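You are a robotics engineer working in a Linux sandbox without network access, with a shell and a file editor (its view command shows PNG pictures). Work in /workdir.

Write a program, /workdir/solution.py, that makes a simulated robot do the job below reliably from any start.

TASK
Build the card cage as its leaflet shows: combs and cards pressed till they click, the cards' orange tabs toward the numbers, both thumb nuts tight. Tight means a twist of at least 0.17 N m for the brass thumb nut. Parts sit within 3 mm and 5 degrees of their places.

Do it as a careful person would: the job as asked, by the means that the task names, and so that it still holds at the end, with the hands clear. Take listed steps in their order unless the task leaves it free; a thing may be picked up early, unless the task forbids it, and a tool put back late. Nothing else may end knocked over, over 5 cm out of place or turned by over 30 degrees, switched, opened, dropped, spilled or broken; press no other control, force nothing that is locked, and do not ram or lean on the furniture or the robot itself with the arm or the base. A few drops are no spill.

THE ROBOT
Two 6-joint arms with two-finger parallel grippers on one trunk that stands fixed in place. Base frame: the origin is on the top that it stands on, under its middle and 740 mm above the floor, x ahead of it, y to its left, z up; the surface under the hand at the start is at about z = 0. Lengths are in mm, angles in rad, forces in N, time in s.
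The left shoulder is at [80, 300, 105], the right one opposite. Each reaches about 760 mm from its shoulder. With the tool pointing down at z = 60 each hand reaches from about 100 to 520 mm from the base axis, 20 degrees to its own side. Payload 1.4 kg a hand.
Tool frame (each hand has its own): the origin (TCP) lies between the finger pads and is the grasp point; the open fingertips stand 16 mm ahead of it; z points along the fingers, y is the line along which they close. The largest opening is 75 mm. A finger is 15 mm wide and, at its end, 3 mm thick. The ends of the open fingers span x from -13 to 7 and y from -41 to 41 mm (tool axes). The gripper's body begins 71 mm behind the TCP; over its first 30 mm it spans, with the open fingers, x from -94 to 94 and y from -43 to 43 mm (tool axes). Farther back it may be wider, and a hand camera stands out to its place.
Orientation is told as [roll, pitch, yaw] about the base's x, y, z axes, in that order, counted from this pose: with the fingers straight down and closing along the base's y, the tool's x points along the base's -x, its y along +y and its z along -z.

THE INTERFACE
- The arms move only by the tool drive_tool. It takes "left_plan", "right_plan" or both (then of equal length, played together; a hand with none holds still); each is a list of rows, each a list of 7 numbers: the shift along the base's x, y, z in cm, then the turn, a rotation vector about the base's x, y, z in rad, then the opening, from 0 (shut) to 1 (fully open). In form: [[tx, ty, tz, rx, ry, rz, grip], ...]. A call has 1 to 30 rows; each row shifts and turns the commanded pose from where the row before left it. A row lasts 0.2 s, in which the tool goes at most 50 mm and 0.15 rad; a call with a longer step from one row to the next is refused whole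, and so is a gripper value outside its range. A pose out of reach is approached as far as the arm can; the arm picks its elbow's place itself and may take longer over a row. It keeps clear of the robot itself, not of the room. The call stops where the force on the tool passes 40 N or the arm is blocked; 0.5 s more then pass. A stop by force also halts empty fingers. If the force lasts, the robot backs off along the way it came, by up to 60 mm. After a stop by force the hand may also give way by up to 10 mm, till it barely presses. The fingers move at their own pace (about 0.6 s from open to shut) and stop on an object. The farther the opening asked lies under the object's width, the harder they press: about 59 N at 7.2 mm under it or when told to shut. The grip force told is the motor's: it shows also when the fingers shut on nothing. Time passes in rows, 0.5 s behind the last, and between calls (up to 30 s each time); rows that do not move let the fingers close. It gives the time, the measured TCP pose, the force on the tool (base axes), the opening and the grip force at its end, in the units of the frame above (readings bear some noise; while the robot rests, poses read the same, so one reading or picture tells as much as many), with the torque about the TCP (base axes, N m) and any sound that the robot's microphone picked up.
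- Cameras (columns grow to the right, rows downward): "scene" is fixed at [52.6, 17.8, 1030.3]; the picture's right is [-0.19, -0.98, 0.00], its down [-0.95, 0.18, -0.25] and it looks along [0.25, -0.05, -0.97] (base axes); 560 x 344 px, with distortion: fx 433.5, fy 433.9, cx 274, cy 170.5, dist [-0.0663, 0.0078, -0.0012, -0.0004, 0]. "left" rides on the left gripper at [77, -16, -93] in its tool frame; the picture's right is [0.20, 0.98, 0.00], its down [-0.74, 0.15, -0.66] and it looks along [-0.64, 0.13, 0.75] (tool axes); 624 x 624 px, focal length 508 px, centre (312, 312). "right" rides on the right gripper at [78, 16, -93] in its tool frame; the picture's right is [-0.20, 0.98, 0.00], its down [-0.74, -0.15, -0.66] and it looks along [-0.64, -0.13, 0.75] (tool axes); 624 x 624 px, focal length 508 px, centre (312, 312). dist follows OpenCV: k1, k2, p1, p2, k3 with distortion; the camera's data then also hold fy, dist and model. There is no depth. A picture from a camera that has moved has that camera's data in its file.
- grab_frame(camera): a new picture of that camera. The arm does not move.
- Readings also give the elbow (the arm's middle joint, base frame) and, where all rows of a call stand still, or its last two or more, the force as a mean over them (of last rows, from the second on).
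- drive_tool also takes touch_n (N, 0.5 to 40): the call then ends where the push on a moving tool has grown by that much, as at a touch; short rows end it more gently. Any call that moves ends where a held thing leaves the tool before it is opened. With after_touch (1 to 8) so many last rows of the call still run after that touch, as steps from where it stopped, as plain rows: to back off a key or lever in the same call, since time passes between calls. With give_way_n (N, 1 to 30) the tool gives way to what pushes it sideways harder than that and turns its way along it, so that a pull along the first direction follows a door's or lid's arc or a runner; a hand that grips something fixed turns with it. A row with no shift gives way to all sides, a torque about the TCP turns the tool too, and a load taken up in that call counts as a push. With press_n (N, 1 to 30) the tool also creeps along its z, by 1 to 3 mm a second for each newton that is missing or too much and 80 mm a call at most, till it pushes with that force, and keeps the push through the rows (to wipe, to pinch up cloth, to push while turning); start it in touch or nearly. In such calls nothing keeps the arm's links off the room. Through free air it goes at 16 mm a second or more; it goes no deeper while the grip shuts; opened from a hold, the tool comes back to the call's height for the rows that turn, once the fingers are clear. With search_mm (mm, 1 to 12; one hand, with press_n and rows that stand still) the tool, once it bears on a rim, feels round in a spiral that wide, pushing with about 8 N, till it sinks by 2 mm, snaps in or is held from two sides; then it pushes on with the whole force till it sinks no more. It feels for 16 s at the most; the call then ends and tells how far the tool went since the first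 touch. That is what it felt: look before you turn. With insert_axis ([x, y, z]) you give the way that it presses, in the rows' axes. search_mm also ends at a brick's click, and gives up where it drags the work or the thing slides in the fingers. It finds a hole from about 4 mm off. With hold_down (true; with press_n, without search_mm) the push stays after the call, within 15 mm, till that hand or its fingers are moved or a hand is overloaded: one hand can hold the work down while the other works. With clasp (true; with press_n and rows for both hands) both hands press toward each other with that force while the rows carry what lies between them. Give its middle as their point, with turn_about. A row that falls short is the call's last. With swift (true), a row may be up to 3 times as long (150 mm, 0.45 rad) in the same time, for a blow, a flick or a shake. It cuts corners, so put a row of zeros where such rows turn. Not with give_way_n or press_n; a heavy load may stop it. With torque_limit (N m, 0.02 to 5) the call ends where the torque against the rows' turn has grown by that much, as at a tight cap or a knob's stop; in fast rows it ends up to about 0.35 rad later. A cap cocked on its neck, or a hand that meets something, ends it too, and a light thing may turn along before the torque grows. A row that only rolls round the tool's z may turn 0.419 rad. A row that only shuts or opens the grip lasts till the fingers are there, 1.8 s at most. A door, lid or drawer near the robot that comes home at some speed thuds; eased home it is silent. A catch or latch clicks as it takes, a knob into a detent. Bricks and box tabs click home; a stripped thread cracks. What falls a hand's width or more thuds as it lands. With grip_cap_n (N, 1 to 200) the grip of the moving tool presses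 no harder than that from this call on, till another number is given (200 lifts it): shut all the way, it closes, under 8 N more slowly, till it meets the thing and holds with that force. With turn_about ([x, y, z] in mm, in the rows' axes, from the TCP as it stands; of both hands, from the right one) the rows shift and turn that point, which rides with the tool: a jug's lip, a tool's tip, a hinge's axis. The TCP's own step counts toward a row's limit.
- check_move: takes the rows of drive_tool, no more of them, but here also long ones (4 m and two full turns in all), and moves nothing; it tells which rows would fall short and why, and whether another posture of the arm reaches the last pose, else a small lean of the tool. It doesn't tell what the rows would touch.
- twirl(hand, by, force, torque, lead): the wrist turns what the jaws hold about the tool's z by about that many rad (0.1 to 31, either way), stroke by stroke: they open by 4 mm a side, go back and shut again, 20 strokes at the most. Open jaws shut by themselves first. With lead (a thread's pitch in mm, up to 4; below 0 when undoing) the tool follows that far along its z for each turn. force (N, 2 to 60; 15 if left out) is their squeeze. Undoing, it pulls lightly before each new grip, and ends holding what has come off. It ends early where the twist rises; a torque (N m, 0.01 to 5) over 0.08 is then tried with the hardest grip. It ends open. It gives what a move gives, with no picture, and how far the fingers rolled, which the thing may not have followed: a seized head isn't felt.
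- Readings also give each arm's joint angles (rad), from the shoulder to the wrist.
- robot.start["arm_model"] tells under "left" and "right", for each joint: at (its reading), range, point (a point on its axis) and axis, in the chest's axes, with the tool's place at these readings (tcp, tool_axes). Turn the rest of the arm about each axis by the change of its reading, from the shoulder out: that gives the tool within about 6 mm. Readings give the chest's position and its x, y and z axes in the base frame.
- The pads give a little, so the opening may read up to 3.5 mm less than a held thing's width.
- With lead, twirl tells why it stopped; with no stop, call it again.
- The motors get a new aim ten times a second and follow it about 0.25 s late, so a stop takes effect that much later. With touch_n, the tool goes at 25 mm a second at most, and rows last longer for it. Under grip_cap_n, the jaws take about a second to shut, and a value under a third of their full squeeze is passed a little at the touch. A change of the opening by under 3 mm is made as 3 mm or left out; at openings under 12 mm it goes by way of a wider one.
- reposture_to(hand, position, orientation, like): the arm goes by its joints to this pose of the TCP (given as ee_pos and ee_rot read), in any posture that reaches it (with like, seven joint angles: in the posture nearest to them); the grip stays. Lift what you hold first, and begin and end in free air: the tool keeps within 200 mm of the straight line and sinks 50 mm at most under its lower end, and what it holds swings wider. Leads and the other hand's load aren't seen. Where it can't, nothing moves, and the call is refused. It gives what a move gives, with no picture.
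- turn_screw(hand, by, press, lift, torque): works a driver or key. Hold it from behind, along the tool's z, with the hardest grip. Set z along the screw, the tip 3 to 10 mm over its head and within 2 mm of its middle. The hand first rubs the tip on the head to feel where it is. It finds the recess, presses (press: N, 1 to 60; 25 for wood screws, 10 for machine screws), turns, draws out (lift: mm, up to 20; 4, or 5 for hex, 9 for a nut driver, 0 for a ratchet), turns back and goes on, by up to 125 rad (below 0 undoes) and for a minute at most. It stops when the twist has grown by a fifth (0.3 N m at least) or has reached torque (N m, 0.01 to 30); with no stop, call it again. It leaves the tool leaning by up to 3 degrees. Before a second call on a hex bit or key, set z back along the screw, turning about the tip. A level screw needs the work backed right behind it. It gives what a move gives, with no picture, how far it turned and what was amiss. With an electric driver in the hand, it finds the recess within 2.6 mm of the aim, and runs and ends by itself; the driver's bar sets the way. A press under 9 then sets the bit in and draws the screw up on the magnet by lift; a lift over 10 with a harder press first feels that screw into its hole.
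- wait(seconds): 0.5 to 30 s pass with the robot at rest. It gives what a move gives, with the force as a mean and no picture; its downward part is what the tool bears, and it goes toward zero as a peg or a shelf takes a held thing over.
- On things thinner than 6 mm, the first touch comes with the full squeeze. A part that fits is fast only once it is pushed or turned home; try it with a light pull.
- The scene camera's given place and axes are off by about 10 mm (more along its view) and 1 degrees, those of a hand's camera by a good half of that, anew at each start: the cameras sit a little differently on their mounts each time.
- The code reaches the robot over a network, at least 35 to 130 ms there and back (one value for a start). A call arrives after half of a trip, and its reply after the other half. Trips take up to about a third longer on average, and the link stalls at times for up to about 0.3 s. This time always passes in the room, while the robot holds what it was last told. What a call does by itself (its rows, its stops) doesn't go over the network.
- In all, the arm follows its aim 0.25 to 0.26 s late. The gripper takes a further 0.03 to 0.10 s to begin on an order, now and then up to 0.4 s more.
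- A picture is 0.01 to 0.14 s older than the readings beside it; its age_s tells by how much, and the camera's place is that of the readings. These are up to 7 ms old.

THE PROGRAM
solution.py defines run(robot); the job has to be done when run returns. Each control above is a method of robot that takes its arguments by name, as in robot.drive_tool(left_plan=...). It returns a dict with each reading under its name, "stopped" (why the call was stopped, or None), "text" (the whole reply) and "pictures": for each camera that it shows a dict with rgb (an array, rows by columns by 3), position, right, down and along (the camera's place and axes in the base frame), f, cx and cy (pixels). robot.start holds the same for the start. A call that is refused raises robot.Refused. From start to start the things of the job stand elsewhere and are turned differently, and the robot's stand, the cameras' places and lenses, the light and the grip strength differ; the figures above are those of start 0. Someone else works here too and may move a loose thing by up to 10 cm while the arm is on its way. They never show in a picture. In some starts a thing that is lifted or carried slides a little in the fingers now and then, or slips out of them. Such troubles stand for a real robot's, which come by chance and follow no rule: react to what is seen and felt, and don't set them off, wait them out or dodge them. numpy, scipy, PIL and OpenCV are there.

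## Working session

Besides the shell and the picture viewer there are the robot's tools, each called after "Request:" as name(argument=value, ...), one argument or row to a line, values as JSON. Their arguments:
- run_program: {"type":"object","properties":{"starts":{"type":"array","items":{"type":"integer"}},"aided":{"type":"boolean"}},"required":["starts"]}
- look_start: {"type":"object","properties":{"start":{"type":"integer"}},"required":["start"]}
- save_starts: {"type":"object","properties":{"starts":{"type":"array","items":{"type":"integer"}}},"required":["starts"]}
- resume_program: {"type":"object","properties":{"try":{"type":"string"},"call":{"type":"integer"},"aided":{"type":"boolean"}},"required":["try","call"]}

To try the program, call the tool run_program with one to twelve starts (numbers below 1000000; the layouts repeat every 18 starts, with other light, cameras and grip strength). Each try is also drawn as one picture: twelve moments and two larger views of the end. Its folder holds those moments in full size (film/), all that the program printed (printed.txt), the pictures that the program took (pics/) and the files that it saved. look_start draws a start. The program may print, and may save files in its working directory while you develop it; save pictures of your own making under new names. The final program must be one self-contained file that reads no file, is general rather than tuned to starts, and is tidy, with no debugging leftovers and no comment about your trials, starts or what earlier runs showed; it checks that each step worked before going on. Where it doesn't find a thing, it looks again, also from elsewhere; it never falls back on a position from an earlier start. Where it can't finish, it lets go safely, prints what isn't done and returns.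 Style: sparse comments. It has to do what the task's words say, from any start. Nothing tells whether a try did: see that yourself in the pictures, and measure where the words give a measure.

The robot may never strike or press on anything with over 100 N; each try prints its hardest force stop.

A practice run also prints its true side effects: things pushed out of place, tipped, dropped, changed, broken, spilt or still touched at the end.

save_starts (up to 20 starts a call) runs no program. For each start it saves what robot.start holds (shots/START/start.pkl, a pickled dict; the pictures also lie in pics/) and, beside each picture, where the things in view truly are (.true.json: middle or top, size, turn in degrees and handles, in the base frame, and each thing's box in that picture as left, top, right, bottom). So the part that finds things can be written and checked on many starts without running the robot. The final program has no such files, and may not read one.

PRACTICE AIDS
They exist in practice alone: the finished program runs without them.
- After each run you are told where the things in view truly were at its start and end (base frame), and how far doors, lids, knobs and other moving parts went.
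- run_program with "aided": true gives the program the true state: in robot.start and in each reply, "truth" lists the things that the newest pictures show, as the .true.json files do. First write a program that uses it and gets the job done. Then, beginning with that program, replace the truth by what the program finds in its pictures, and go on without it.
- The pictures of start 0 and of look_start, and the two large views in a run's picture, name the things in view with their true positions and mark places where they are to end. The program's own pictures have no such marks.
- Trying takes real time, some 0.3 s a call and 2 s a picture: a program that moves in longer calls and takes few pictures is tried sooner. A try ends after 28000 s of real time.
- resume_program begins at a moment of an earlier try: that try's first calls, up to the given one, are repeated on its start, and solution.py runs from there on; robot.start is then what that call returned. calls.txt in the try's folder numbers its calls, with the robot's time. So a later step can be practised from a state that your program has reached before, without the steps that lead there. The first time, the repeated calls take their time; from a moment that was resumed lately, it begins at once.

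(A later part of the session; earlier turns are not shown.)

View /workdir/tmp/a.png

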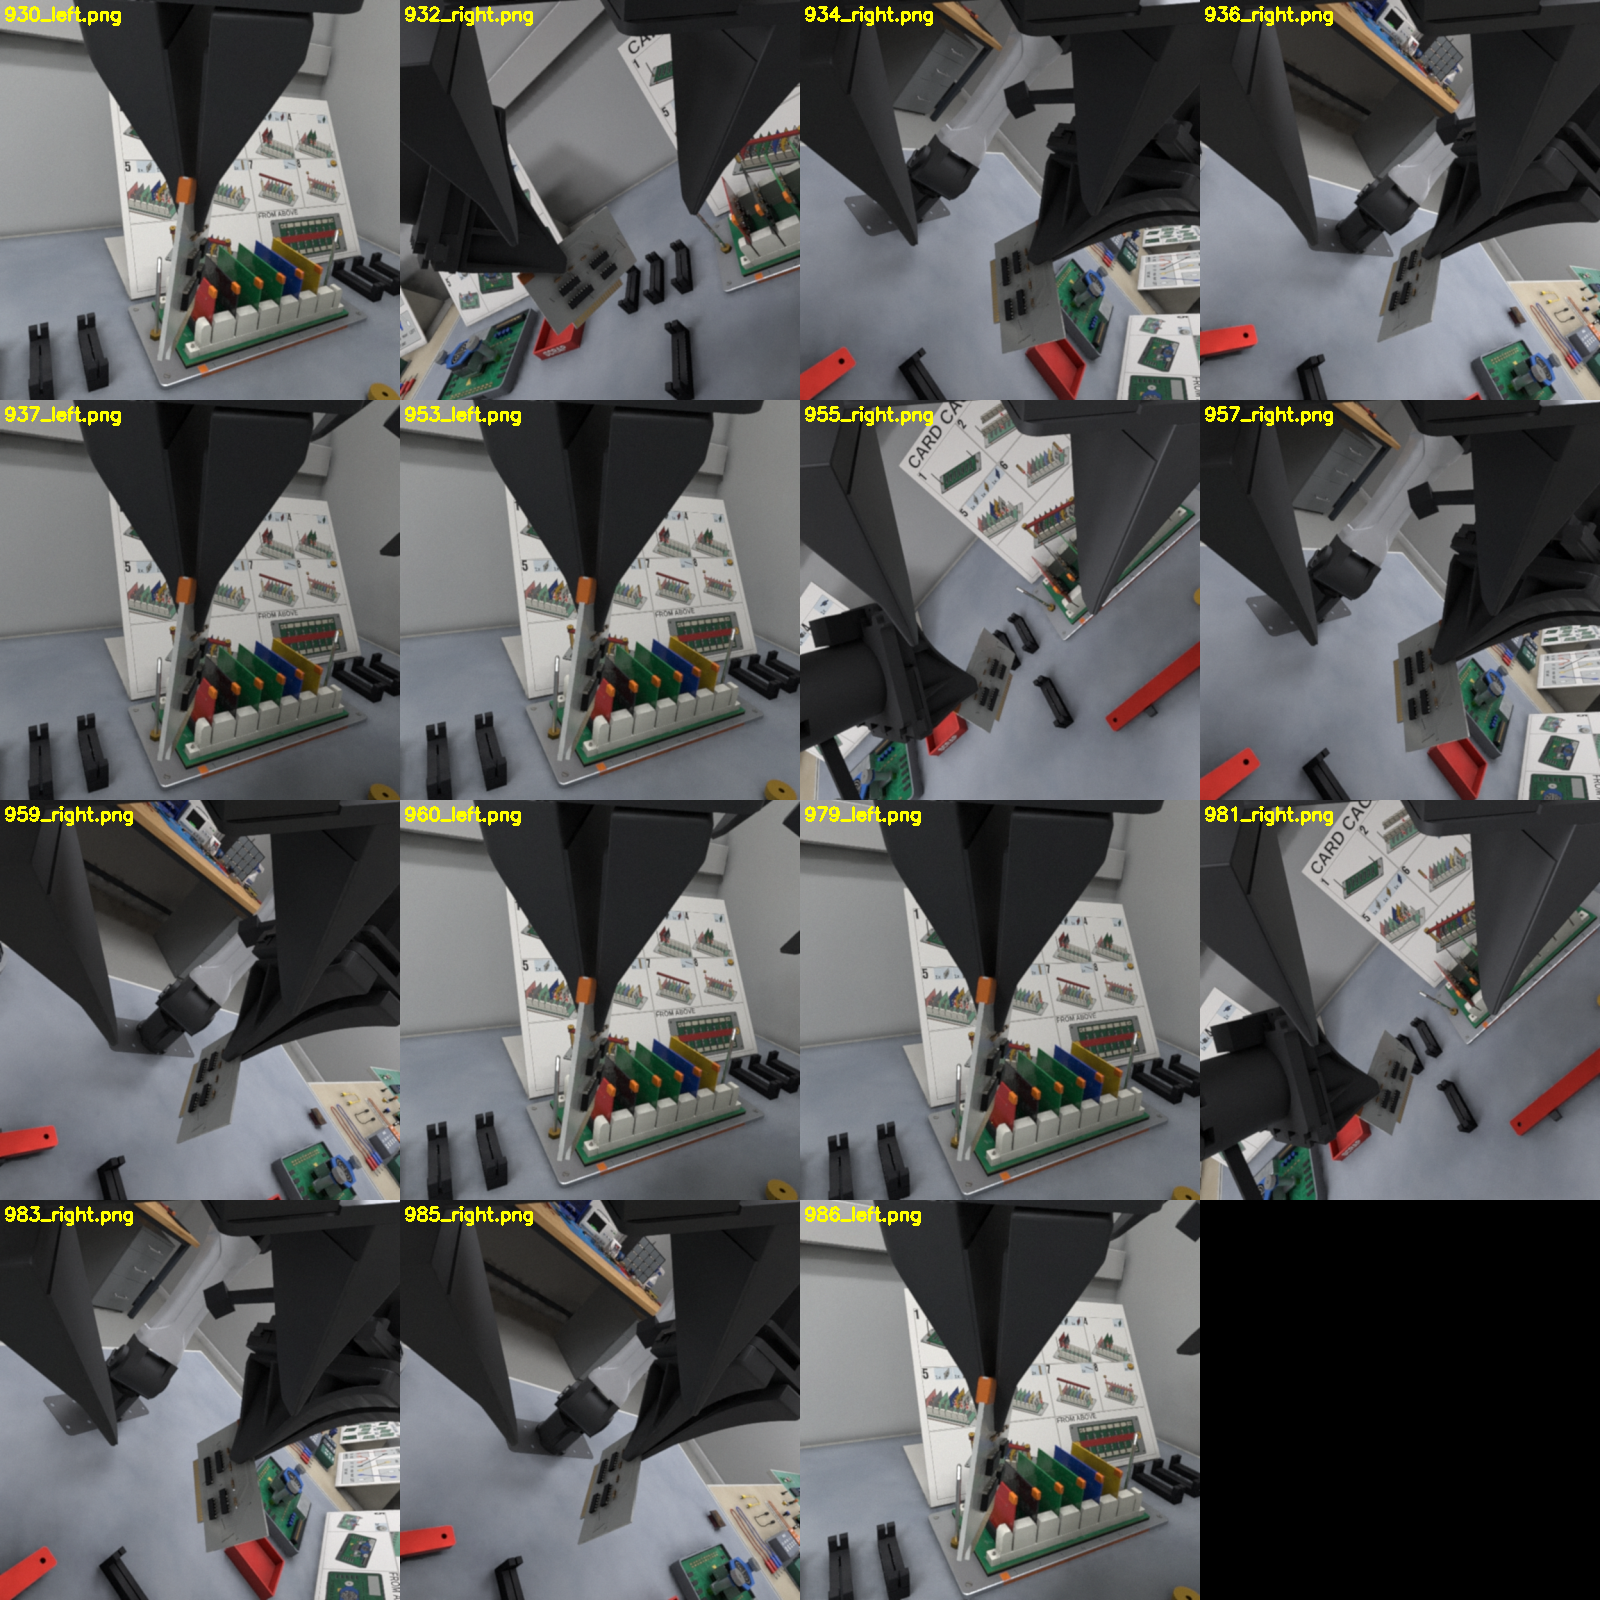

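```bash
cd /workdir && cat lib/g_arm.py
```

```text
# ---------------------------------------------------------------- arms

def box_distances(balls, boxes):
    """For each ball (x, y, z, radius), how far it stays from the nearest of some boxes (pose, half sizes)."""
    axes = np.stack([inv(M)[:3] for M, _ in boxes], 1).reshape(-1, 4).astype(np.float32)
    half = np.array([h for _, h in boxes], np.float32).T[..., None]
    points = np.c_[balls[:, :3], np.ones(len(balls))].astype(np.float32)
    out = np.abs(axes @ points.T).reshape(3, len(boxes), -1) - half
    return (np.sqrt((np.maximum(out, 0) ** 2).sum(0)) + np.minimum(out.max(0), 0)).min(0) - balls[:, 3]


def ball_distance(A, B):
    return (norm(A[:, None, :3] - B[:, :3]) - A[:, None, 3] - B[:, 3]).min()


def carried(M, balls):
    return np.c_[at(M, balls[:, :3]), balls[:, 3]]


def between(A, B, n):
    """n poses along the straight way from A to B, ending with B."""
    return [nudge(A, gap(B, A) * (k + 1) / n) for k in range(n)]


def wander(ends, free, tries):
    """Grows random trees of postures from two ends till they meet; gives the way between them, or None."""
    trees = [[[q]] for q in ends]
    for k in range(tries):
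        tree, rest = trees[k % 2], trees[1 - k % 2]
        aim = np.clip(ends[RNG.integers(2)] + RNG.normal(0, .55, 6) + [0, -.25, 0, 0, 0, 0], LOW + .08, HIGH - .08)
        branch = min(tree, key=lambda way: norm(way[-1] - aim))
        aim = branch[-1] + unit(aim - branch[-1]) * min(norm(aim - branch[-1]), RNG.uniform(.1, .9))
        if free(branch[-1], aim):
            tree.append(branch + [aim])
            nearest = min(rest, key=lambda way: norm(way[-1] - aim))
            if free(aim, nearest[-1]):
                way = (tree[-1] + nearest[::-1])[::1 - k % 2 * 2]
                for i in range(len(way) - 2, 0, -1):
                    if free(way[i - 1], way[i + 1]):
                        del way[i]
                return way
    return None


PLAY = np.r_[np.full(3, 1.), np.full(3, .003)]
STIFFNESS = np.array([110., 150, 110, 13, 9, 9])


class Arm:
    """One arm. Its true pose is its read pose, corrected by what the cameras have shown.

    Its share of the cell's state holds the offsets of its joints, its base and its camera, and its passing play.
    """

    def __init__(self, cell, side, index):
        self.cell, self.side = cell, side
        self.errors, self.slack = slice(index, index + 21), slice(index + 15, index + 21)
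        self.held, self.G, self.hold, self.grip, self.q = None, None, None, 1., None
        self.read(cell.robot.start)
        self.told_mount = inv(self.reading) @ camera_pose(cell.robot.start['pictures'][side])
        self.mount = self.told_mount
        self.white, self.barred = np.full(3, 120.), []

    def read(self, reply):
        roll, pitch, yaw = reply[self.side + '_ee_rot']
        self.width = reply[self.side + '_grip_width']
        self.force, self.torque = (np.array(reply[self.side + key]) for key in ('_contact_force', '_wrist_torque'))
        reading = T(Rz(yaw) @ Ry(pitch) @ Rx(roll) @ DOWN, reply[self.side + '_ee_pos'])
        q = ik(self.side, reading)
        way = 0 if self.q is None else norm(q - self.q)
        if way > .004:
            self.cell.forget(self.slack, np.diag(PLAY ** 2), .85 * np.exp(-way / .5))
        self.reading, self.q = reading, q
        if self.held:
            self.held.M = self.tool @ inv(self.G)

    def pose(self, q, state=None):
        x = (self.cell.state if state is None else state)[self.errors]
        return nudge(moved(fk(self.side, q + x[:6]), x[6:9]), x[15:])

    def camera(self, q, state=None):
        x = (self.cell.state if state is None else state)[self.errors]
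        return self.pose(q, state) @ nudge(self.mount, x[9:15])

    def solve(self, M):
        x = self.cell.state[self.errors]
        return ik(self.side, moved(nudge(M, -x[15:]), -x[6:9])) - x[:6]

    @property
    def tool(self):
        return self.pose(self.q)

    @property
    def other(self):
        return next(arm for arm in self.cell.arms if arm is not self)

    def covers(self):
        """The solids of this arm, as far as they hide things from its own camera."""
        x = self.cell.state[self.errors]
        shoulder, elbow, root, _, swivel = chain(self.side, self.q + x[:6])[0] + x[6:9]
        return hand_covers(self.tool, self.width) + [link_cover(shoulder, elbow), link_cover(root, swivel)]

    def balls(self, q, width):
        """Balls that enclose the upper arm, the rest of the links, and the hand."""
        x = self.cell.state[self.errors]
        (shoulder, elbow, root, wrist, swivel), tool = chain(self.side, q + x[:6])
        motor = swivel + 50 * Rz(q[0]) @ Ry(q[1:4].sum()) @ UP
        upper = np.c_[np.linspace(shoulder, elbow, 6) + x[6:9], np.full(6, 46)]
        fore = np.c_[np.vstack([np.linspace(root, wrist, 5), swivel, motor]) + x[6:9], [58, 52, 50, 50, 54, 46, 46]]
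        return upper, fore, carried(moved(tool, x[6:9] + x[15:18]), hand_balls(width))

    def clearance(self, qs, width=None, load=None, ignore=(), other=None, floor=0):
        """How far each posture stays from things, from the arms and from a floor; `load` is a shape and its grasp."""
        width = self.width if width is None else width
        boxes = self.cell.boxes([self.held, *ignore])
        theirs = np.vstack(self.other.balls(*(other or (self.other.q, self.other.width))))
        result = []
        for q in qs:
            upper, fore, hand = self.balls(q, width)
            if load:
                hand = np.vstack([hand, carried(self.pose(q) @ inv(load[1]), load[0].balls)])
            mine = np.vstack([upper[2:], fore, hand])
            near = theirs[norm(theirs[:, :3] - hand[0, :3]) < 330]
            arms = min(ball_distance(hand, np.vstack([upper, near])), ball_distance(mine[:11], theirs))
            result.append((box_distances(mine, boxes).min(), arms, (mine[:, 2] - mine[:, 3]).min() - floor))
        return np.array(result).reshape(-1, 3)

    def berth(self, q, width, other):
        """How far a posture stays from the rest of the robot, whose own guard may ask for some centimetres."""
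        upper, fore, hand = self.balls(q, width)
        mine, theirs = np.vstack([upper[2:], fore, hand]), np.vstack(self.other.balls(*other)[:2])
        return min(box_distances(mine, TRUNK.bulk).min(), ball_distance(hand, upper), ball_distance(mine, theirs),
                   ball_distance(fore, self.other.balls(*other)[2]))

    @property
    def load(self):
        return self.held and (self.held.shape, self.G)

    # ---- moving

    def call(self, control, **arguments):
        reply = getattr(self.cell.robot, control)(**arguments)
        for arm in self.cell.arms:
            arm.read(reply)
        self.cell.listen(reply)
        return reply

    def drive(self, qs, rest=0, **options):
        """Goes through postures, one a row, as steps from where the arm is read."""
        poses = [self.reading] + [fk(self.side, q) for q in qs]
        rows = [[*(d[:3] / 10), *d[3:], self.grip] for d in map(gap, poses[1:], poses)] + [[0] * 6 + [self.grip]] * rest
        for k in range(0, len(rows), 30):
            options[self.side + '_plan'] = np.array(rows[k:k + 30], float).tolist()
            reply = self.call('drive_tool', **options)
            if reply['stopped'] or 'would meet' in reply['text']:
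                break
        return reply

    def play(self, qs, **options):
        """Drives through postures; where the robot's own guard objects, it backs out the way that it came."""
        way = np.array([self.q, *qs])
        reply = self.drive(qs, **options)
        if 'would meet' in reply['text']:
            self.barred.append(self.q)
            self.drive(way[norm(way - self.q).argmin()::-1][:4])
            raise NoWay('the arm comes too close to the robot')
        return reply

    def glide(self, M, step=8., **options):
        """Goes along a straight line."""
        d = gap(M, self.tool)
        qs = [self.solve(N) for N in between(self.tool, M, int(max(norm(d[:3]) / step, norm(d[3:]) / .08)) + 1)]
        if min(map(leeway, qs)) < -.03:
            raise Trouble('out of reach')
        return self.play([np.clip(q, LOW + .005, HIGH - .005) for q in qs], **options)

    def push(self, force, point):
        """A step toward pressing straight down on a point with a force, free of side loads."""
        J = np.array([gap(fk(self.side, self.q + 1e-5 * e), self.reading) for e in np.eye(6)])
        missing = np.r_[force * UP - self.force, np.cross(point - self.tool[:3, 3], UP) * force / 1000 - self.torque]
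        step = -.5 * (J * [100, 100, 100, 1e5, 1e5, 1e5]) @ missing / STIFFNESS
        return self.play([self.q + step * k / 3 for k in (1, 2, 3)], rest=3)

    def settle(self, M, within=.7, points=((0, 0, 0),), tries=4):
        """Corrects the pose till some points that ride with the tool are close enough to their places."""
        for _ in range(tries):
            if norm((at(M, points) - at(self.tool, points)) * [1, 1, .5]).max() < within:
                break
            self.glide(M)

    def open(self, width):
        grip = float(np.clip(width / 75, 0, 1))
        if grip != self.grip:
            self.grip = grip
            self.play([], rest=1)

    def shut(self, force=200):
        self.grip = 0.
        self.play([], rest=1, grip_cap_n=force)

    def sweep(self, a, b, step):
        """Postures from a to b, about `step` mm apart."""
        n = int(np.abs(b - a) @ [480, 450, 350, 260, 200, 170] * .7 / step) + 1
        return list(np.linspace(a, b, n + 1)[1:])

    def route(self, goal):
        """Corner postures of a short, low way to a goal that keeps well off everything between its ends."""
        ends = np.array([self.q, goal])
        margins = self.clearance(ends, load=self.load, floor=55) - 1.5
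        tips = np.array([self.pose(q)[:3, 3] for q in ends])

        def free(a, b):
            qs = self.sweep(a, b, 12)
            if min(map(leeway, qs)) < min(0, leeway(ends[0])):
                return False
            if any(norm(qs - q).min() < min(.3, .8 * norm(ends - q).min()) for q in self.barred):
                return False
            for some in (qs[2::5], qs):
                away = norm(np.array([self.pose(q)[:3, 3] for q in some]).reshape(-1, 1, 3) - tips)
                need = np.minimum(want, (margins + want * away[..., None] / (120, 120, 70)).min(1))
                if (self.clearance(some, load=self.load, floor=55) < need).any():
                    return False
            return True

        arcs = sorted(itertools.product((10, 35, 60, 90), (0, 50, 110)), key=sum) if self.held else []
        detours = [[self.solve(moved(self.pose(q), [-retreat, 0, tips[:, 2].max() + higher - tip[2]]))
                    for q, tip in zip(ends, tips)] for higher, retreat in arcs]
        detours += [ends + by * np.array([0, -1, .3, .5, 0, 0]) for by in (.15, .3, .55)]
        ways = [ends] + [[ends[0], *np.clip(corners, LOW + .05, HIGH - .05), goal] for corners in detours]
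        for want, tries in ((30, 0), (23, 500), (14, 500)):
            way = next((way for way in ways if all(map(free, way, way[1:]))), None)
            if way is not None or (way := wander(ends, free, tries)):
                return way
        raise NoWay('no free way')

    def move(self, goal):
        """Goes to a posture through free air."""
        self.barred = []
        for _ in range(4):
            way = self.route(goal)
            fine = np.array([way[0]] + [q for a, b in zip(way, way[1:]) for q in self.sweep(a, b, 4)])
            poses = [fk(self.side, q) for q in fine]
            steps = [max(norm(d[:3]) / 38, norm(d[3:]) / .125) for d in map(gap, poses[1:], poses)]
            length = np.r_[0, np.cumsum(steps)]
            rows = np.arange(int(length[-1] + 2.5), 0, -1)
            pace = np.minimum(1, np.minimum(rows - 1, rows[::-1]) / 2.5 + .3)
            marks = np.cumsum(pace) / pace.sum() * length[-1]
            with contextlib.suppress(NoWay):
                if stopped := self.play(np.array([np.interp(marks, length, joint) for joint in fine.T]).T)['stopped']:
                    raise Trouble('stopped on the way: %s' % stopped)
                if norm(self.q - goal) < .15:
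                    return
        raise NoWay('the arm does not get there')

    def park(self):
        if norm(self.q - PARK[self.side]) > .1:
            self.move(PARK[self.side])

    # ---- looking

    def look(self):
        reply = self.cell.robot.grab_frame(camera=self.side)
        picture = reply['pictures'][self.side]
        self.cell.listen(reply)
        covers = self.covers() + self.other.covers() + [(CAMERA, self.other.tool)]
        view = View(picture, self.camera(self.q), self.white, covers)
        view.arm, view.q = self, self.q
        return view

    def find_mount(self, pictures):
        """Where the camera sits on the hand, from the outline of the open fingers."""
        shape, views = finger_outline(75), [View(picture, self.told_mount, self.white) for picture in pictures]
        starts = [moved(slid(T(), shape, views[0], s), depth * self.told_mount[:3, 2])
                  for s in shifts(shape, T(), views[0], [], 56, 2) for depth in (0, -8, 8)]
        fits = [Fit(shape, T(), spread(6, .008), views[:1], reach=(20, 14, 9, 5), start=M) for M in starts]
        fit = Fit(shape, T(), spread(6, .008), views, reach=(5, 3), start=max(fits, key=lambda fit: fit.found).M)
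        if fit.share > .55:
            self.mount = inv(fit.M) @ self.told_mount
        else:
            self.cell.forget(slice(self.errors.start + 9, self.slack.start), spread(5, .008))
```

```bash
cd /workdir && cat lib/h_cell.py lib/i_kinds.py
```

```text
# ---------------------------------------------------------------- the work cell

FRAME, PART = slice(0, 6), slice(6, 12)
ARM_DOUBT = np.r_[np.full(6, .03), 8, 8, 3, np.full(3, .6), np.full(3, .003), PLAY]
PARK = {side: np.array([.1 * sign, -.4, .35, 1.2, 0, 0]) for side, sign in SIGN.items()}


def block(x, y, z):
    V = box(x, y, z)
    return T(p=V.mean(0)), np.ptp(V, axis=0) / 2


class Cell:
    """The robot and what it knows of the room.

    A Kalman filter joins the errors of the cage's pose, of the pose of the part in work, and of both arms.
    """

    def __init__(self, robot):
        self.robot, self.time = robot, 0.
        self.reset()
        self.arms = [Arm(self, side, 12 + 21 * k) for k, side in enumerate(SIGN)]

    def reset(self):
        self.things, self.cage, self.part = [Thing('trunk', TRUNK, T())], None, None
        self.state, self.cov = np.zeros(54), np.diag(np.r_[np.ones(12), ARM_DOUBT, ARM_DOUBT] ** 2)
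        self.unseen = [block((130, 900), (-900, 900), (0, 85)), block((370, 900), (-900, 900), (0, 275)),
                       block((600, 900), (-900, 900), (0, 1500)), block((-900, 900), (-900, -420), (0, 1500))]

    def boxes(self, ignore=()):
        return self.unseen + [(thing.M @ M, half) for thing in self.things if thing not in ignore
                              for M, half in thing.shape.bulk]

    def scenery(self, *ignore):
        return [(thing.shape, thing.M) for thing in self.things if thing not in ignore]

    def add(self, thing):
        self.things.append(thing)
        return thing

    def forget(self, which, cov, keep=0.):
        self.state[which] *= keep
        self.cov[which] *= keep
        self.cov[:, which] *= keep
        self.cov[which, which] += (1 - keep ** 2) * cov

    def fix_frame(self):
        """From now on everything is told relative to where the cage is taken to be."""
        self.cov -= self.cov[:, FRAME] @ np.linalg.solve(self.cov[FRAME, FRAME] + spread(.01, 1e-5), self.cov[FRAME])

    def focus(self, part, cov):
        """Makes a part the one in work; its spread is along the tool's axes if it is held."""
        self.part = part
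        self.forget(PART, cov)

    def listen(self, reply):
        self.time = reply.get('time', self.time)
        if self.part and 'snap' in str(reply.get('heard')):
            self.part.clicked = True

    def holder(self, thing):
        return next((arm for arm in self.arms if arm.held is thing), None)

    def where(self, thing, state):
        arm = self.holder(thing)
        if arm:
            return arm.pose(arm.q, state) @ nudge(T(), state[PART]) @ inv(arm.G)
        return nudge(thing.M, state[FRAME if thing is self.cage else PART])

    def sight(self, view, thing, share=.5, least=12):
        """Fits the cage or the part in work in an arm's newest view, and refines the state."""
        def seen(state):
            return gap(view.C @ inv(view.arm.camera(view.q, state)) @ self.where(thing, state), thing.M)

        view.C = view.arm.camera(view.q)
        H = np.array([seen(self.state + 1e-4 * e) / 1e-4 for e in np.eye(len(self.state))]).T
        S = H @ self.cov @ H.T + spread(.2, .001)
        fit = search(thing.shape, thing.M, S, view, self.scenery(thing))
        d = gap(fit.M, thing.M)
        if fit.share < share or fit.found < least or d @ np.linalg.solve(S, d) > 45:
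            return None
        gain = self.cov @ H.T @ np.linalg.inv(S)
        self.state, self.cov = self.state + gain @ d, self.cov - gain @ (S - fit.cov) @ gain.T
        for each in filter(None, (self.cage, self.part)):
            each.M = self.where(each, self.state)
            arm = self.holder(each)
            if arm:
                arm.G = inv(each.M) @ arm.tool
        self.state[:12] = 0
        view.C, view.covers[:5] = view.arm.camera(view.q), view.arm.covers()
        return fit

    def observe(self, arm):
        """A new view, in which the cage corrects the arm."""
        view = arm.look()
        view.anchor = self.cage.M if self.cage and self.sight(view, self.cage, least=30) else None
        return view

    def shown(self, C, points, scenery):
        """Which points a camera at C would see."""
        local = at(inv(C), points)
        far, _ = cast(scenery, C[:3, 3], unit(points - C[:3, 3]))
        return (np.abs(local[:, :2]).max(1) < .58 * local[:, 2]) & (far > norm(local) - 3)

    def viewpoints(self, arm, points, distance, prefer, ignore=(), passing=()):
        """The best free postures from which an arm's camera sees some points, clear of postures of the other arm."""
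        target, options, best = points.mean(0), [], []
        others = [(q, arm.other.width) for q in (arm.other.q, *passing)]
        cases = [(arm.width, other) for other in others] + [(0, None)]
        for turn, steep, roll, far in itertools.product(
                np.arange(16) * PI / 8, (.55, .8, 1.05, 1.3), np.arange(-3, 4) * .45, (.7, 1, 1.3, 1.7, 2.2)):
            R = Rz(turn) @ Ry(steep) @ [[0, 0, 1], [1, 0, 0], [0, 1, 0]] @ Rz(roll)
            C = T(R @ Rx(-.26), target - R[:, 2] * distance * far)
            q = ik(arm.side, C @ inv(arm.mount))
            if leeway(q) > .03:
                cost = max(far - 1, 5 * (1 - far)) + .5 * abs(steep - 1) + .12 * norm(q - arm.q)
                options.append((cost + prefer(C, q), C))
        scenery = self.scenery(arm.held, *ignore) + arm.other.covers() + [(CAMERA, arm.other.tool)]
        for cost, C in sorted(options, key=first):
            if len(best) == 3 and cost > best[-1][0]:
                break
            q = arm.solve(C @ inv(arm.mount))
            rooms = (arm.clearance([q], width, arm.load, other=other).min() for width, other in cases)
            if leeway(q) > .05 and all(room > 28 for room in rooms):
                shown = self.shown(C, points, scenery + hand_covers(arm.pose(q), arm.width))
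                berth = min(arm.berth(q, arm.width, other) for other in others)
                cost += 4 * (1 - shown.mean()) + 2 * ramp(berth, 50, 28)
                best = sorted(best + [(cost, q)] * int(shown.any()), key=first)[:3]
        return [q for _, q in best]

    def aim(self, arm, points, distance, prefer, **options):
        """Moves an arm's camera to where it sees some points; tells whether it could."""
        for q in self.viewpoints(arm, points, distance, prefer, **options):
            with contextlib.suppress(NoWay):
                arm.move(q)
                return True
        return False

    def glance(self, arm, points, distance, earlier=(), **options):
        """A view of some points, from another side than the earlier views if that can be had; or None."""
        middle = points.mean(0)

        def alike(C, q):
            return sum(max(0, 1 - norm(unit(middle - view.eye) - unit(middle - C[:3, 3])) / .5)
                       * (1 + max(0, 1 - norm(view.q - q))) for view in earlier)

        if not arm.other.held:
            arm.other.park()
        return self.observe(arm) if self.aim(arm, points, distance, alike, **options) else None

    def scan(self, low, high, times, views):
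        """Adds views till each spot of a patch of the table, or of low things on it, has been seen so many times."""
        columns = box(*(np.arange(a + 20, b, 40) for a, b in zip(low, high)), np.arange(5, 120, 15))
        solid = [(thing.M @ M, half) for thing in self.things for M, half in thing.shape.bulk]
        taken = (box_distances(np.c_[columns, np.zeros(len(columns))], solid) < 4).reshape(-1, 8)
        top = (taken * np.arange(1, 9)).max(1)
        points = columns.reshape(-1, 8, 3)[top < 8, top[top < 8]]
        points = points[np.isinf([cast(self.scenery(), p, UP[None])[0][0] for p in points])]
        near = norm(points[:, None] - points) < 150

        def covered(view):
            return self.shown(view.C, points, self.scenery() + view.covers) & (norm(points - view.eye) < 480)

        need = times - sum(map(covered, views), np.zeros(len(points)))
        for arm in sorted(self.arms, key=lambda arm: -norm(arm.q - PARK[arm.side])):
            while (wanted := (need > 0) & (points[:, 1] * SIGN[arm.side] > -20)).any():
                group = near[np.argmax((near @ (need * wanted)) * wanted)] & wanted
                earlier = [view for view in views if self.shown(view.C, points[group], []).mean() > .5]
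                need[group] -= .5
                glances = (self.glance(each, points[group], 280, earlier) for each in (arm, arm.other))
                if view := next(filter(None, glances), None):
                    views.append(view)
                    need -= covered(view) * np.where(group, .5, 1)
        return views


# ---------------------------------------------------------------- kinds of parts

X, Y = np.eye(3)[:2]
Grasp = collections.namedtuple('Grasp', 'cost G width')


def grasps(width, points, closings, approach, pitches, cost=0., depth=16):
    """Tool poses in a part's frame: each point lies `depth` ahead of the TCP, with the tool pitched about it."""
    found = []
    for (k, point), closing, pitch in itertools.product(enumerate(points), closings, pitches):
        R = np.array([np.cross(closing, approach), closing, approach]).T @ Ry(pitch)
        G = T(R, point - depth * R[:, 2] - 6.5 * abs(np.sin(pitch)) * approach * (depth > 15))
        found.append(Grasp(cost + .1 * k + 2 * (pitch - pitches[0]) ** 2, G, width))
    return found


def edge_grasps(depth):
    """Grasps of a card by its upper and lower edge, with the fingertips reaching so far past its plane."""
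    return [grasp for s in (1, -1) for width, places in ((63, (-4, -20, 12)), (55.7, (33, -37))) for grasp in
            grasps(width, box(places, [s * depth], [63 - width / 2]), [UP, -UP], s * Y, (0, -.15, .15, -.35), .8)]


def turns(n, span=2 * PI):
    return np.arange(n) * span / n


def likes(n, height=None):
    """The moves that take a part into itself: n turns, and turning it over if its height is given."""
    upright = [T(Rz(a)) for a in turns(n)]
    return upright + [M @ T(Rx(PI), [0, 0, height]) for M in upright if height]


@dataclasses.dataclass(eq=False)
class Kind:
    """What the parts of one kind share. Heights count from the seat."""
    rests: list  # ways to rest at the start: pose and turns
    doubt: np.ndarray = dataclasses.field(default_factory=lambda: spread([4, 4, 1.], [.015, .015, .05]))
    stand: Shape = None
    lies: list = ()  # steady poses on the bare table
    likes: list = None
    grasps: list = None
    makeshifts: list = ()  # grasps only for picking it up after a fall
    skims: list = ()  # grasps only for picking it off the bare table
    stages: tuple = ()  # heights at which it is lined up, and how closely
    caught: float = 0.  # below this height it is on its way into the seat
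    seated: float = 2.2  # below this height it has arrived
    play: float = 3.  # farther beside its seat than this, it stands on the rim
    points: tuple = ((0, 0, 0),)  # what has to meet the cage
    clicks: bool = False


PITCHES = (-.2, -.35, -.05, -.5, .12, -.65, .3, -.8)
FEW = (-.2, -.5, .12, -.75)
COMB_ON_SIDE = T(Ry(PI / 2), [-17.6, 0, 6])
COMBS = Kind(
    [(T(), turns(60, PI)), (COMB_ON_SIDE, turns(120))], lies=[T(), COMB_ON_SIDE], likes=likes(2),
    grasps=grasps(12, box([0], (0, 14, -14, 42, -42), [18]), [X], -UP, PITCHES)
    + grasps(35.2, box([-4.4], (14, -14, 42, -42, 70, -70, 91, -91), [17.6]), [UP, -UP], -X, FEW)
    + grasps(12, box([0], (42, -42, 14, -14, 70, -70), [16]), [X], UP, FEW, .3),
    makeshifts=grasps(12, box([0], (70, -70, 91, -91), [22]), [X], -UP, FEW, .5),
    stages=((15, 1.2),), caught=7, seated=3, points=((0, PIN_Y, 0), (0, -PIN_Y, 0)), clicks=True)
CARD_KIND = Kind(
    [(T(p=[0, 0, 5]), turns(48))], stand=HOLDER, lies=[T(Rx(PI / 2), [0, 31, 4]), T(Rx(-PI / 2), [0, -31, 2])],
    likes=likes(1),
    grasps=grasps(1.6, box((-2, -14, 12, 26), [0], [45]), [Y, -Y], -UP, PITCHES)
    + grasps(1.6, box([31], [0], (30, 42)), [Y, -Y], -X, FEW, .5),
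    makeshifts=grasps(1.6, box([-31], [0], (38, 24)), [Y, -Y], X, FEW, .5)
    + grasps(1.6, box((-4, -20, 12), [0], [12]), [Y, -Y], UP, FEW, .5) + edge_grasps(5),
    skims=edge_grasps(-1),
    stages=((27, 1.5), (10, 1.)), caught=7.5, seated=3, play=1.5, points=((-40, 0, 7), (40, 0, 7)), clicks=True)
PILLARS = Kind(
    [(T(p=[0, 0, 4]), [0])], stand=PEG, lies=[T()], likes=likes(24, 68.3),
    grasps=grasps(15, box([0], [0], (42, 52, 30)), [Y], -UP, (-.5, -.7, -.9, -1.1), depth=8)
    + grasps(15, box([-5.7], [0], (34, 50, 18)), [Y], -X, (-.2, -.5, .2, .5), .5),
    stages=((90, 1.),), caught=79)
BARS = Kind(
    [(T(p=[0, 0, 6]), turns(60, PI))], spread([4, 4, 4.], [.1, .1, .04]), lies=[T()], likes=likes(2),
    grasps=grasps(20, box([0], (14, -14, 42, -42), [1.6]), [X], -UP, PITCHES)
    + grasps(20, box([0], (42, -42, 70, -70), [6.6]), [X], UP, FEW, .3),
    makeshifts=grasps(20, box([0], (70, -70, 100, -100), [1.6]), [X], -UP, FEW, .5)
    + grasps(8.2, box([-4], (14, -14, 42, -42, 70, -70), [4.1]), [UP, -UP], -X, FEW, .5),
    stages=((22, 1.2),), caught=12, seated=2.5, points=((0, STUD_Y, 0), (0, -STUD_Y, 0)))
NUTS = Kind(
    [(T(), [0])], lies=[T()], likes=likes(24), grasps=grasps(24.8, box([0], [0], [3]), [Y], -UP, (*PITCHES, .45, .6)),
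    makeshifts=grasps(24.8, box([0], [0], [3, 5]), [Y], -UP, (-.2, .7, .76, .85))[1:]
    + grasps(24.8, box([0], [0], [11]), [Y], UP, FEW) + grasps(24.8, box([-7], [0], [8.5]), [Y], -X, (0, -.5, .5)),
    stages=((13.5, 1.),), caught=7.5, seated=7.5)
TRAYS, RESTS = Kind([(T(), turns(9, PI / 2))]), Kind([(T(), turns(12, PI))])

# The leaflet's steps: name, shape, kind and seat.
STEPS = ([('comb', COMB, COMBS, T(p=[x, 0, 0])) for x in (PIN_X, -PIN_X)]
         + [(name + ' card', CARD[name], CARD_KIND, T(p=[0, (3 - k) * PITCH, 5.9])) for k, name in enumerate(CARDS)]
         + [('pillar', PILLAR, PILLARS, T(p=[0, y, 0])) for y in (STUD_Y, -STUD_Y)]
         + [('bar', BAR, BARS, T(p=[0, 0, 68.3]))]
         + [('nut', NUT, NUTS, T(p=[0, y, 76.5])) for y in (STUD_Y, -STUD_Y)])
```

```bash
cd /workdir && cat mk dev/log.py dev/drop.py dev/dog.py dev/ed.py dev/lg; grep -n "class Thing" -A16 lib/*.py | head -40; grep -n "tries\|snags\|misses" lib/*.py
```

```text
#!/bin/bash
# ./mk [dev files]; LIMIT=seconds for the watchdog of dev builds
cd /workdir
if [ $# -gt 0 ]; then (cat lib/*.py "$@"; sed "s/LIMIT/${LIMIT:-2700}/" dev/dog.py) > solution.py; else cat lib/*.py > solution.py; fi
python3 -m py_compile solution.py


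DEBUG = False
import os, pickle, time, traceback, glob, sys
LOG = []
T0 = time.time()
_call, _look = Arm.call, Arm.look
_print, _out = print, open('dev.txt', 'w')
def say(*a, **k): _print(*a, **k, file=_out, flush=True)
def print(*a, **k): say('PRINT', *a, **k); _print(*a, **k)
def call(self, control, **kw):
    r = _call(self, control, **kw)
    c = self.cell
    c.truth = r.get('truth') or getattr(c, 'truth', None)
    c.n = getattr(c, 'n', 0) + 1
    c.t = r['time']
    extra = [l for l in r['text'].split('\n') if l and 'joints allow' not in l and not l.startswith(('left_', 'right_', 'time', 'chest', 'stops so far'))]
    if extra or r['stopped']: say('   [%d] %s %s' % (c.n, self.side, control), [e[:150] for e in extra] or r['stopped'], self.force)
    return r
def look(self):
    got = {}
    robot = self.cell.robot
    class R:
        def __getattr__(s, k): return getattr(robot, k)
        def grab_frame(s, **kw):
            got['r'] = robot.grab_frame(**kw); return got['r']
    self.cell.robot = R()
    snap_log()
    before = self.reading
    try: v = _look(self)
    finally: self.cell.robot = robot
    if os.environ.get('X') or DEBUG: say('    look gap', self.side, dd(self.reading, before), [k for k in got['r'] if k not in ('pictures', 'truth')][:30] if len(LOG) < 1 else '')
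    c = self.cell
    c.n = getattr(c, 'n', 0) + 1
    c.truth = got['r'].get('truth') or getattr(c, 'truth', None)
    if got['r'].get('heard'): say('   heard in look', got['r']['heard'])
    pic = dict(v.picture); pic['rgb'] = None
    LOG.append(dict(side=self.side, pic=pic, view=v, cell=c, n=c.n, q=self.q.copy(), width=self.width, truth=got['r'].get('truth'), held=self.held and self.held.name))
    v.index = len(LOG) - 1
    return v
def name_of(shape):
    for k, s in list(CARD.items()) + list(globals().items()):
        if s is shape and k not in ('shape', 's'): return k
    return 'CAGE'
def snap_log():
    if LOG and 'view' in LOG[-1]:
        e = LOG[-1]; v, c = e.pop('view'), e.pop('cell')
        e.update(C=v.C, white=np.array(v.white), covers=[(name_of(s), M) for s, M in v.covers], things=[(name_of(t.shape), t.M.copy(), t is c.part) for t in c.things], combs=(len(c.cage.shape.bulk) - len(CAGE.bulk)) if c.cage else 0)
_play = Arm.play
def play(self, *a, **k):
    snap_log(); return _play(self, *a, **k)
Arm.call, Arm.look, Arm.play = call, look, play
def save_log():
    snap_log(); pickle.dump(LOG, open('log.pkl', 'wb')); say('real time %.0f cpu %.0f' % (time.time() - T0, time.process_time()))
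np.set_printoptions(precision=2, suppress=True, linewidth=200)
def dd(A, B): return gap(A, B) * [1, 1, 1, 57.3, 57.3, 57.3]
WORD = {'red card': 'power', 'black card': 'processor', 'green card': 'memory', 'blue card': 'video', 'yellow card': 'sound', 'white card': 'port', 'nut': 'brass'}
def tru(cell, *words):
    for t in getattr(cell, 'truth', None) or []:
        if any(WORD.get(w, w) in t['name'] for w in words) and (not cell.part or norm(cell.part.centre - t['centre']) < 150): say('      truth', t['name'], t['centre'], t['yaw'], t['tilt'])
_sight = Cell.sight
def sight(self, view, thing, *a, **k):
    M = thing.M; fit = _sight(self, view, thing, *a, **k)
    if thing is not self.cage or not self.part:
        g = getattr(self, 'goal', None); near = g is not None and thing is self.part and norm(g[:2, 3] - thing.M[:2, 3]) < 25
        say('  pic %d [%d] %s %s' % (view.index, self.n, view.arm.side, thing.name), fit and '%d/%d %s' % (fit.found, fit.count, dd(fit.M, M).round(1)),
            'cage' if getattr(view, 'anchor', None) is not None else '', 'err %s' % dd(thing.M, g).round(1) if near else '')
    return fit
Cell.sight = sight
_refine = refine
def refine(shape, M, *a, **k):
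    share, N = _refine(shape, M, *a, **k); say('    refine', name_of(shape), at(N, shape.middle).round(), 'tilt %.0f share %.2f' % (np.degrees(np.arccos(N[2, 2])), share)); return share, N
_hunt = hunt
def hunt(cell, part, views, low, high, *a, **k):
    t = time.process_time(); q, M0 = _hunt(cell, part, views, low, high, *a, **k); M = T() if M0 is None else M0
    tr = {tuple(x['centre']): x['tilt'] for e in LOG[-len(views):] for x in e['truth'] or [] if WORD.get(part.name, part.name) in x['name'] and not any(norm(o.centre - x['centre']) < 22 for o in cell.things if o.name == part.name)}
    say('  HUNT', part.name, 'views', views[0].index, views[-1].index, 'patch', *low.round(), *high.round(), '-> %.2f' % q, at(M, part.shape.middle).round(), 'tilt %.0f' % np.degrees(np.arccos(M[2, 2])), 'truth', tr, 'cpu %.0f' % (time.process_time() - t))
    return q, M0
_wtd = way_to_drag
def way_to_drag(cell, part):
    t = time.process_time(); w = _wtd(cell, part); say('  DRAG', part.name, part.centre.round(), w and (w[0].side, at(w[1][0], FINGERTIP).round(), w[1][0][:3, 2].round(1), [gap(M, w[1][0])[:2].round().astype(int).tolist() for M in w[1][::-4][::-1]]), 'cpu %.0f' % (time.process_time() - t)); return w
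_wts = way_to_shove
def way_to_shove(cell, part):
    t = time.process_time(); w = _wts(cell, part); say('  SHOVE', part.name, part.centre.round(), w and (w[0].side, at(w[1][0], FINGERTIP).round(), at(w[1][-1], FINGERTIP).round(), w[1][0][:3, 2].round(1)), 'cpu %.0f' % (time.process_time() - t)); return w
_push = Arm.push
def push(self, force, point):
    r = _push(self, force, point); g = getattr(self.cell, 'goal', None)
    say('    push', force, 'F', self.force, 'T', self.torque, self.held and g is not None and dd(self.held.M, g).round(1)); return r
Arm.push = push
def desc(h): return '%s %.1f G%s z%s sp%d%s' % (h.arm.side[0], h.cost, h.G[:3, 3].round().astype(int), h.G[:3, 2].round(1), h.spare, ' skew %.2f' % h.askew[2, 1] if h.askew[2, 1] else '')
def traced(name):
    f = globals()[name]
    def g(cell, *a, **k):
        say('>', name, '[%d] t=%.0f real=%.0f' % (getattr(cell, 'n', 0), getattr(cell, 't', 0), time.time() - T0), *[desc(x) if isinstance(x, Hold) else '%s %s' % (x.name, x.M is not None and x.centre.round()) if isinstance(x, Thing) else x.side if isinstance(x, Arm) else '' for x in a])
        if name in ('fit', 'tighten'): cell.goal = a[1]
        try: r = f(cell, *a, **k)
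        except Trouble as e: say('<', name, 'TROUBLE', e); raise
        finally:
            if name in ('take', 'insert', 'hand_over', 'enter', 'set_down', 'tighten', 'reach_for') and cell.part:
                say('<', name, 'widths', [x.width for x in cell.arms], cell.part.centre.round(1)); tru(cell, cell.part.name)
        return r
    globals()[name] = g
for _n in ('fit', 'take', 'hand_over', 'set_down', 'insert', 'enter', 'seek', 'recover', 'tighten', 'reach_for', 'lose', 'drag', 'examine'): traced(_n)
_stroke = stroke
def stroke(arm, nut, holds, hard):
    r = _stroke(arm, nut, holds, hard)
    if hard or r: say('  stroke', hard, r, dd(arm.tool, nut.M @ holds[0].G), [t['yaw'] for t in arm.cell.truth or [] if 'brass' in t['name']])
    return r
def named():
    d = {k: v for k, v in globals().items() if isinstance(v, (Shape, Kind, type))}; d.update({'CARD ' + k: v for k, v in CARD.items()}); return d
def checkpoint(cell, parts, k):
    ids = {id(v): n for n, v in named().items()}; ids[id(cell.robot)] = 'robot'
    class P(pickle.Pickler):
        def persistent_id(s, o): return ids.get(id(o))
    P(open('ck_%s.pkl' % k, 'wb')).dump((cell, parts)); say('CHECKPOINT', k, 'call', cell.n, 'time', cell.t); save_log()
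def restore(robot, path):
    d = named(); d['robot'] = robot; run_, name = path.split('/')
    class U(pickle.Unpickler):
        def persistent_load(s, n): return d[n]
    return U(open(glob.glob('/workdir/runs/%s*/ck_%s.pkl' % (run_, name))[0], 'rb')).load()
RESUME = None; Shape.sheen = 0.; Thing.started = False; Thing.tries = 0
_run, _Cell, _explore, _do_step = run, Cell, explore, do_step
def explore(cell):
    parts = _explore(cell); checkpoint(cell, parts, -1); return parts
def do_step(cell, parts, k):
    if k < sum(p.done for p in parts): return
    _do_step(cell, parts, k); checkpoint(cell, parts, k)
def run(robot):
    global explore
    if RESUME:
        c, parts = restore(robot, RESUME)
        def init(cell, robot):
            cell.__dict__.update(c.__dict__)
            for arm in cell.arms: arm.cell = cell; arm.barred = []
            cell.time = getattr(cell, 't', 0)
            for thing in cell.things + parts:
                for k, v in vars(Thing('', NUT)).items(): vars(thing).setdefault(k, v)
        Cell.__init__ = init
        def explore(cell): return parts
    try: _run(robot)
    except Exception: say(traceback.format_exc()); _print(traceback.format_exc()[-600:])
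    finally: save_log()
# drops each part once on its way (practice only)
DROP = dict(rng=np.random.default_rng(int(time.time() * 1000) % 100000 + os.getpid()), armed=None, odds=.35)
_take, _move = take, Arm.move
def take(cell, part, hold):
    _take(cell, part, hold)
    if not getattr(part, 'dropped', 0) and DROP['rng'].random() < DROP['odds']: DROP['armed'] = part
    part.dropped = 1
def dropping_play(self, qs, **options):
    part = DROP['armed']
    if not (sys._getframe(1).f_code.co_name == 'move' and part and self.held is part): return play(self, qs, **options)
    DROP['armed'] = None
    k = DROP['rng'].integers(1, len(qs) + 1)
    poses = [self.reading] + [fk(self.side, q) for q in qs[:k + 2]]
    rows = [[*(d[:3] / 10), *d[3:], 0. if i < k - 1 else min(1, (self.width + 14) / 75)] for i, d in enumerate(map(gap, poses[1:], poses))]
    for i in range(0, len(rows), 30): self.call('drive_tool', **{self.side + '_plan': np.array(rows[i:i + 30], float).tolist()})
    part.M = self.pose(qs[k - 1]) @ inv(self.G); M = part.M
    self.glide(moved(self.tool, 25 * UP)) if ease(self, [moved(self.tool, 25 * UP)]) else None
    self.shut(); part.M = M
    say('DROPPED', part.name, 'row', k, 'of', len(qs), part.centre.round())
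    raise Trouble('dropped')
Arm.play = dropping_play
def tighten(cell, nut, goal): pass
_rescue = rescue_nuts
def rescue_nuts(cell):
    DROP['odds'], odds = 0, DROP['odds']
    try: _rescue(cell)
    finally:
        DROP['odds'] = odds
        for p in cell.things: p.dropped = 0


import os as _os, threading as _threading
_dog = _threading.Timer(LIMIT, _os._exit, [3]); _dog.daemon = True; _dog.start()
def sub(p,a,b):
    p='/workdir/lib/'+p+'.py' if '/' not in p else p
    s=open(p).read(); assert s.count(a)==1,(p,a,s.count(a)); open(p,'w').write(s.replace(a,b))
def swap(p,name,new):
    "replace a top-level function, or a method given as Class.name"
    import re
    p='/workdir/lib/'+p+'.py'; s=open(p).read(); ind='    ' if '.' in name else ''; start=s.index('class '+name.split('.')[0]) if ind else 0
    m=re.compile(r'^'+ind+r'def '+name.split('.')[-1]+r'\(.*?(?=\n+(?:'+ind+r'\S|\S)|\n*\Z)',re.S|re.M).search(s,start); assert m,name
    open(p,'w').write(s[:m.start()]+new.strip('\n')+s[m.end():])
#!/bin/bash
# lg RUN [from-regex] [to-regex]
sed -n "/${2:-.}/,/${3:-^ZZZ}/p" /workdir/runs/$1/dev.txt | sed 's/stopped in row \([0-9]*\).*asked;[^]]*\]/touch \1/' | grep -v "^    refine\|^> reach_for\|^< reach_for\|^> fit\|^< fit\|^> recover" | cut -c1-${W:-160}
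lib/d_parts.py:128:class Thing:
lib/d_parts.py-129-    """Something in the room. What has to be looked for has a kind."""
lib/d_parts.py-130-
lib/d_parts.py-131-    def __init__(self, name, shape, M=None, kind=None):
lib/d_parts.py-132-        self.name, self.shape, self.M, self.kind = name, shape, M, kind
lib/d_parts.py-133-        self.home, self.hemmed, self.misses, self.snags, self.tries = None, None, [], [], 0
lib/d_parts.py-134-        self.fresh = self.doubtful = self.started = self.clicked = self.done = False
lib/d_parts.py-135-
lib/d_parts.py-136-    @property
lib/d_parts.py-137-    def centre(self):
lib/d_parts.py-138-        return at(self.M, self.shape.middle)
lib/d_parts.py-139-
lib/d_parts.py:133:        self.home, self.hemmed, self.misses, self.snags, self.tries = None, None, [], [], 0
lib/g_arm.py:25:def wander(ends, free, tries):
lib/g_arm.py:28:    for k in range(tries):
lib/g_arm.py:184:    def settle(self, M, within=.7, points=((0, 0, 0),), tries=4):
lib/g_arm.py:186:        for _ in range(tries):
lib/g_arm.py:230:        for want, tries in ((30, 0), (23, 500), (14, 500)):
lib/g_arm.py:232:            if way is not None or (way := wander(ends, free, tries)):
lib/k_plan.py:47:            unlike = [norm(gap(tool, missed) / (60, 60, 60, 1, 1, 1)) for by, missed in part.misses if by is arm]
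lib/k_plan.py:97:            cost += RNG.random() * (.2 + len(part.misses))
lib/k_plan.py:117:    if loose and min(map(first, ways), default=np.inf) > 2.5 - .5 * len(part.misses):
lib/k_plan.py:142:    toll += sum(40 * ramp(norm((part.centre + shifts - snag)[:, :2]), 16, 8) for snag in part.snags)
lib/k_plan.py:187:                cost = way[0] + lean(tool) + tightness(room) + .02 * lever / (1 + len(part.snags))
lib/k_plan.py:188:                starts.append((cost + .3 * len(part.snags) * RNG.random(), arm, tool))
lib/k_plan.py:243:                ranked.append((min(slack, theirs) - .15 * upward - fall + .3 * len(part.misses) * RNG.random(), M))
lib/l_handle.py:121:    part.M, part.misses = swept[len(swept) // 2], []
lib/l_handle.py:124:    part.snags += course[norm(course - part.centre).argmin() + 2:][:1]
lib/l_handle.py:165:    part.misses.append((arm, goal()))
lib/l_handle.py:183:    if not (watch(cell, arm) or seen) and cell.holder(part) and len(part.misses) < 3:
lib/l_handle.py:187:    arm.settle(goal(), 1, tries=2)
lib/l_handle.py:212:    part.misses, part.snags, part.tries = [], [], 0
lib/l_handle.py:238:    taker.held, taker.hold, taker.G, part.misses = part, hold, hold.G, []
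lib/l_handle.py:297:        starts, dear = first_holds(cell, part), 6 - 1.5 * len(part.misses)
lib/l_handle.py:302:        way = None if arm and part.tries > 2 else plan(cell, part, starts, goal)
lib/m_job.py:25:        return 2 * abs(C[:3, 2] @ mine) + 2 * (part.tries - 1) * RNG.random()
lib/m_job.py:53:    arm, part, misses = eyes[-1], cell.part, 0
lib/m_job.py:60:            misses += 1
lib/m_job.py:61:            if misses == 3:
lib/m_job.py:205:    part.tries += 1
```

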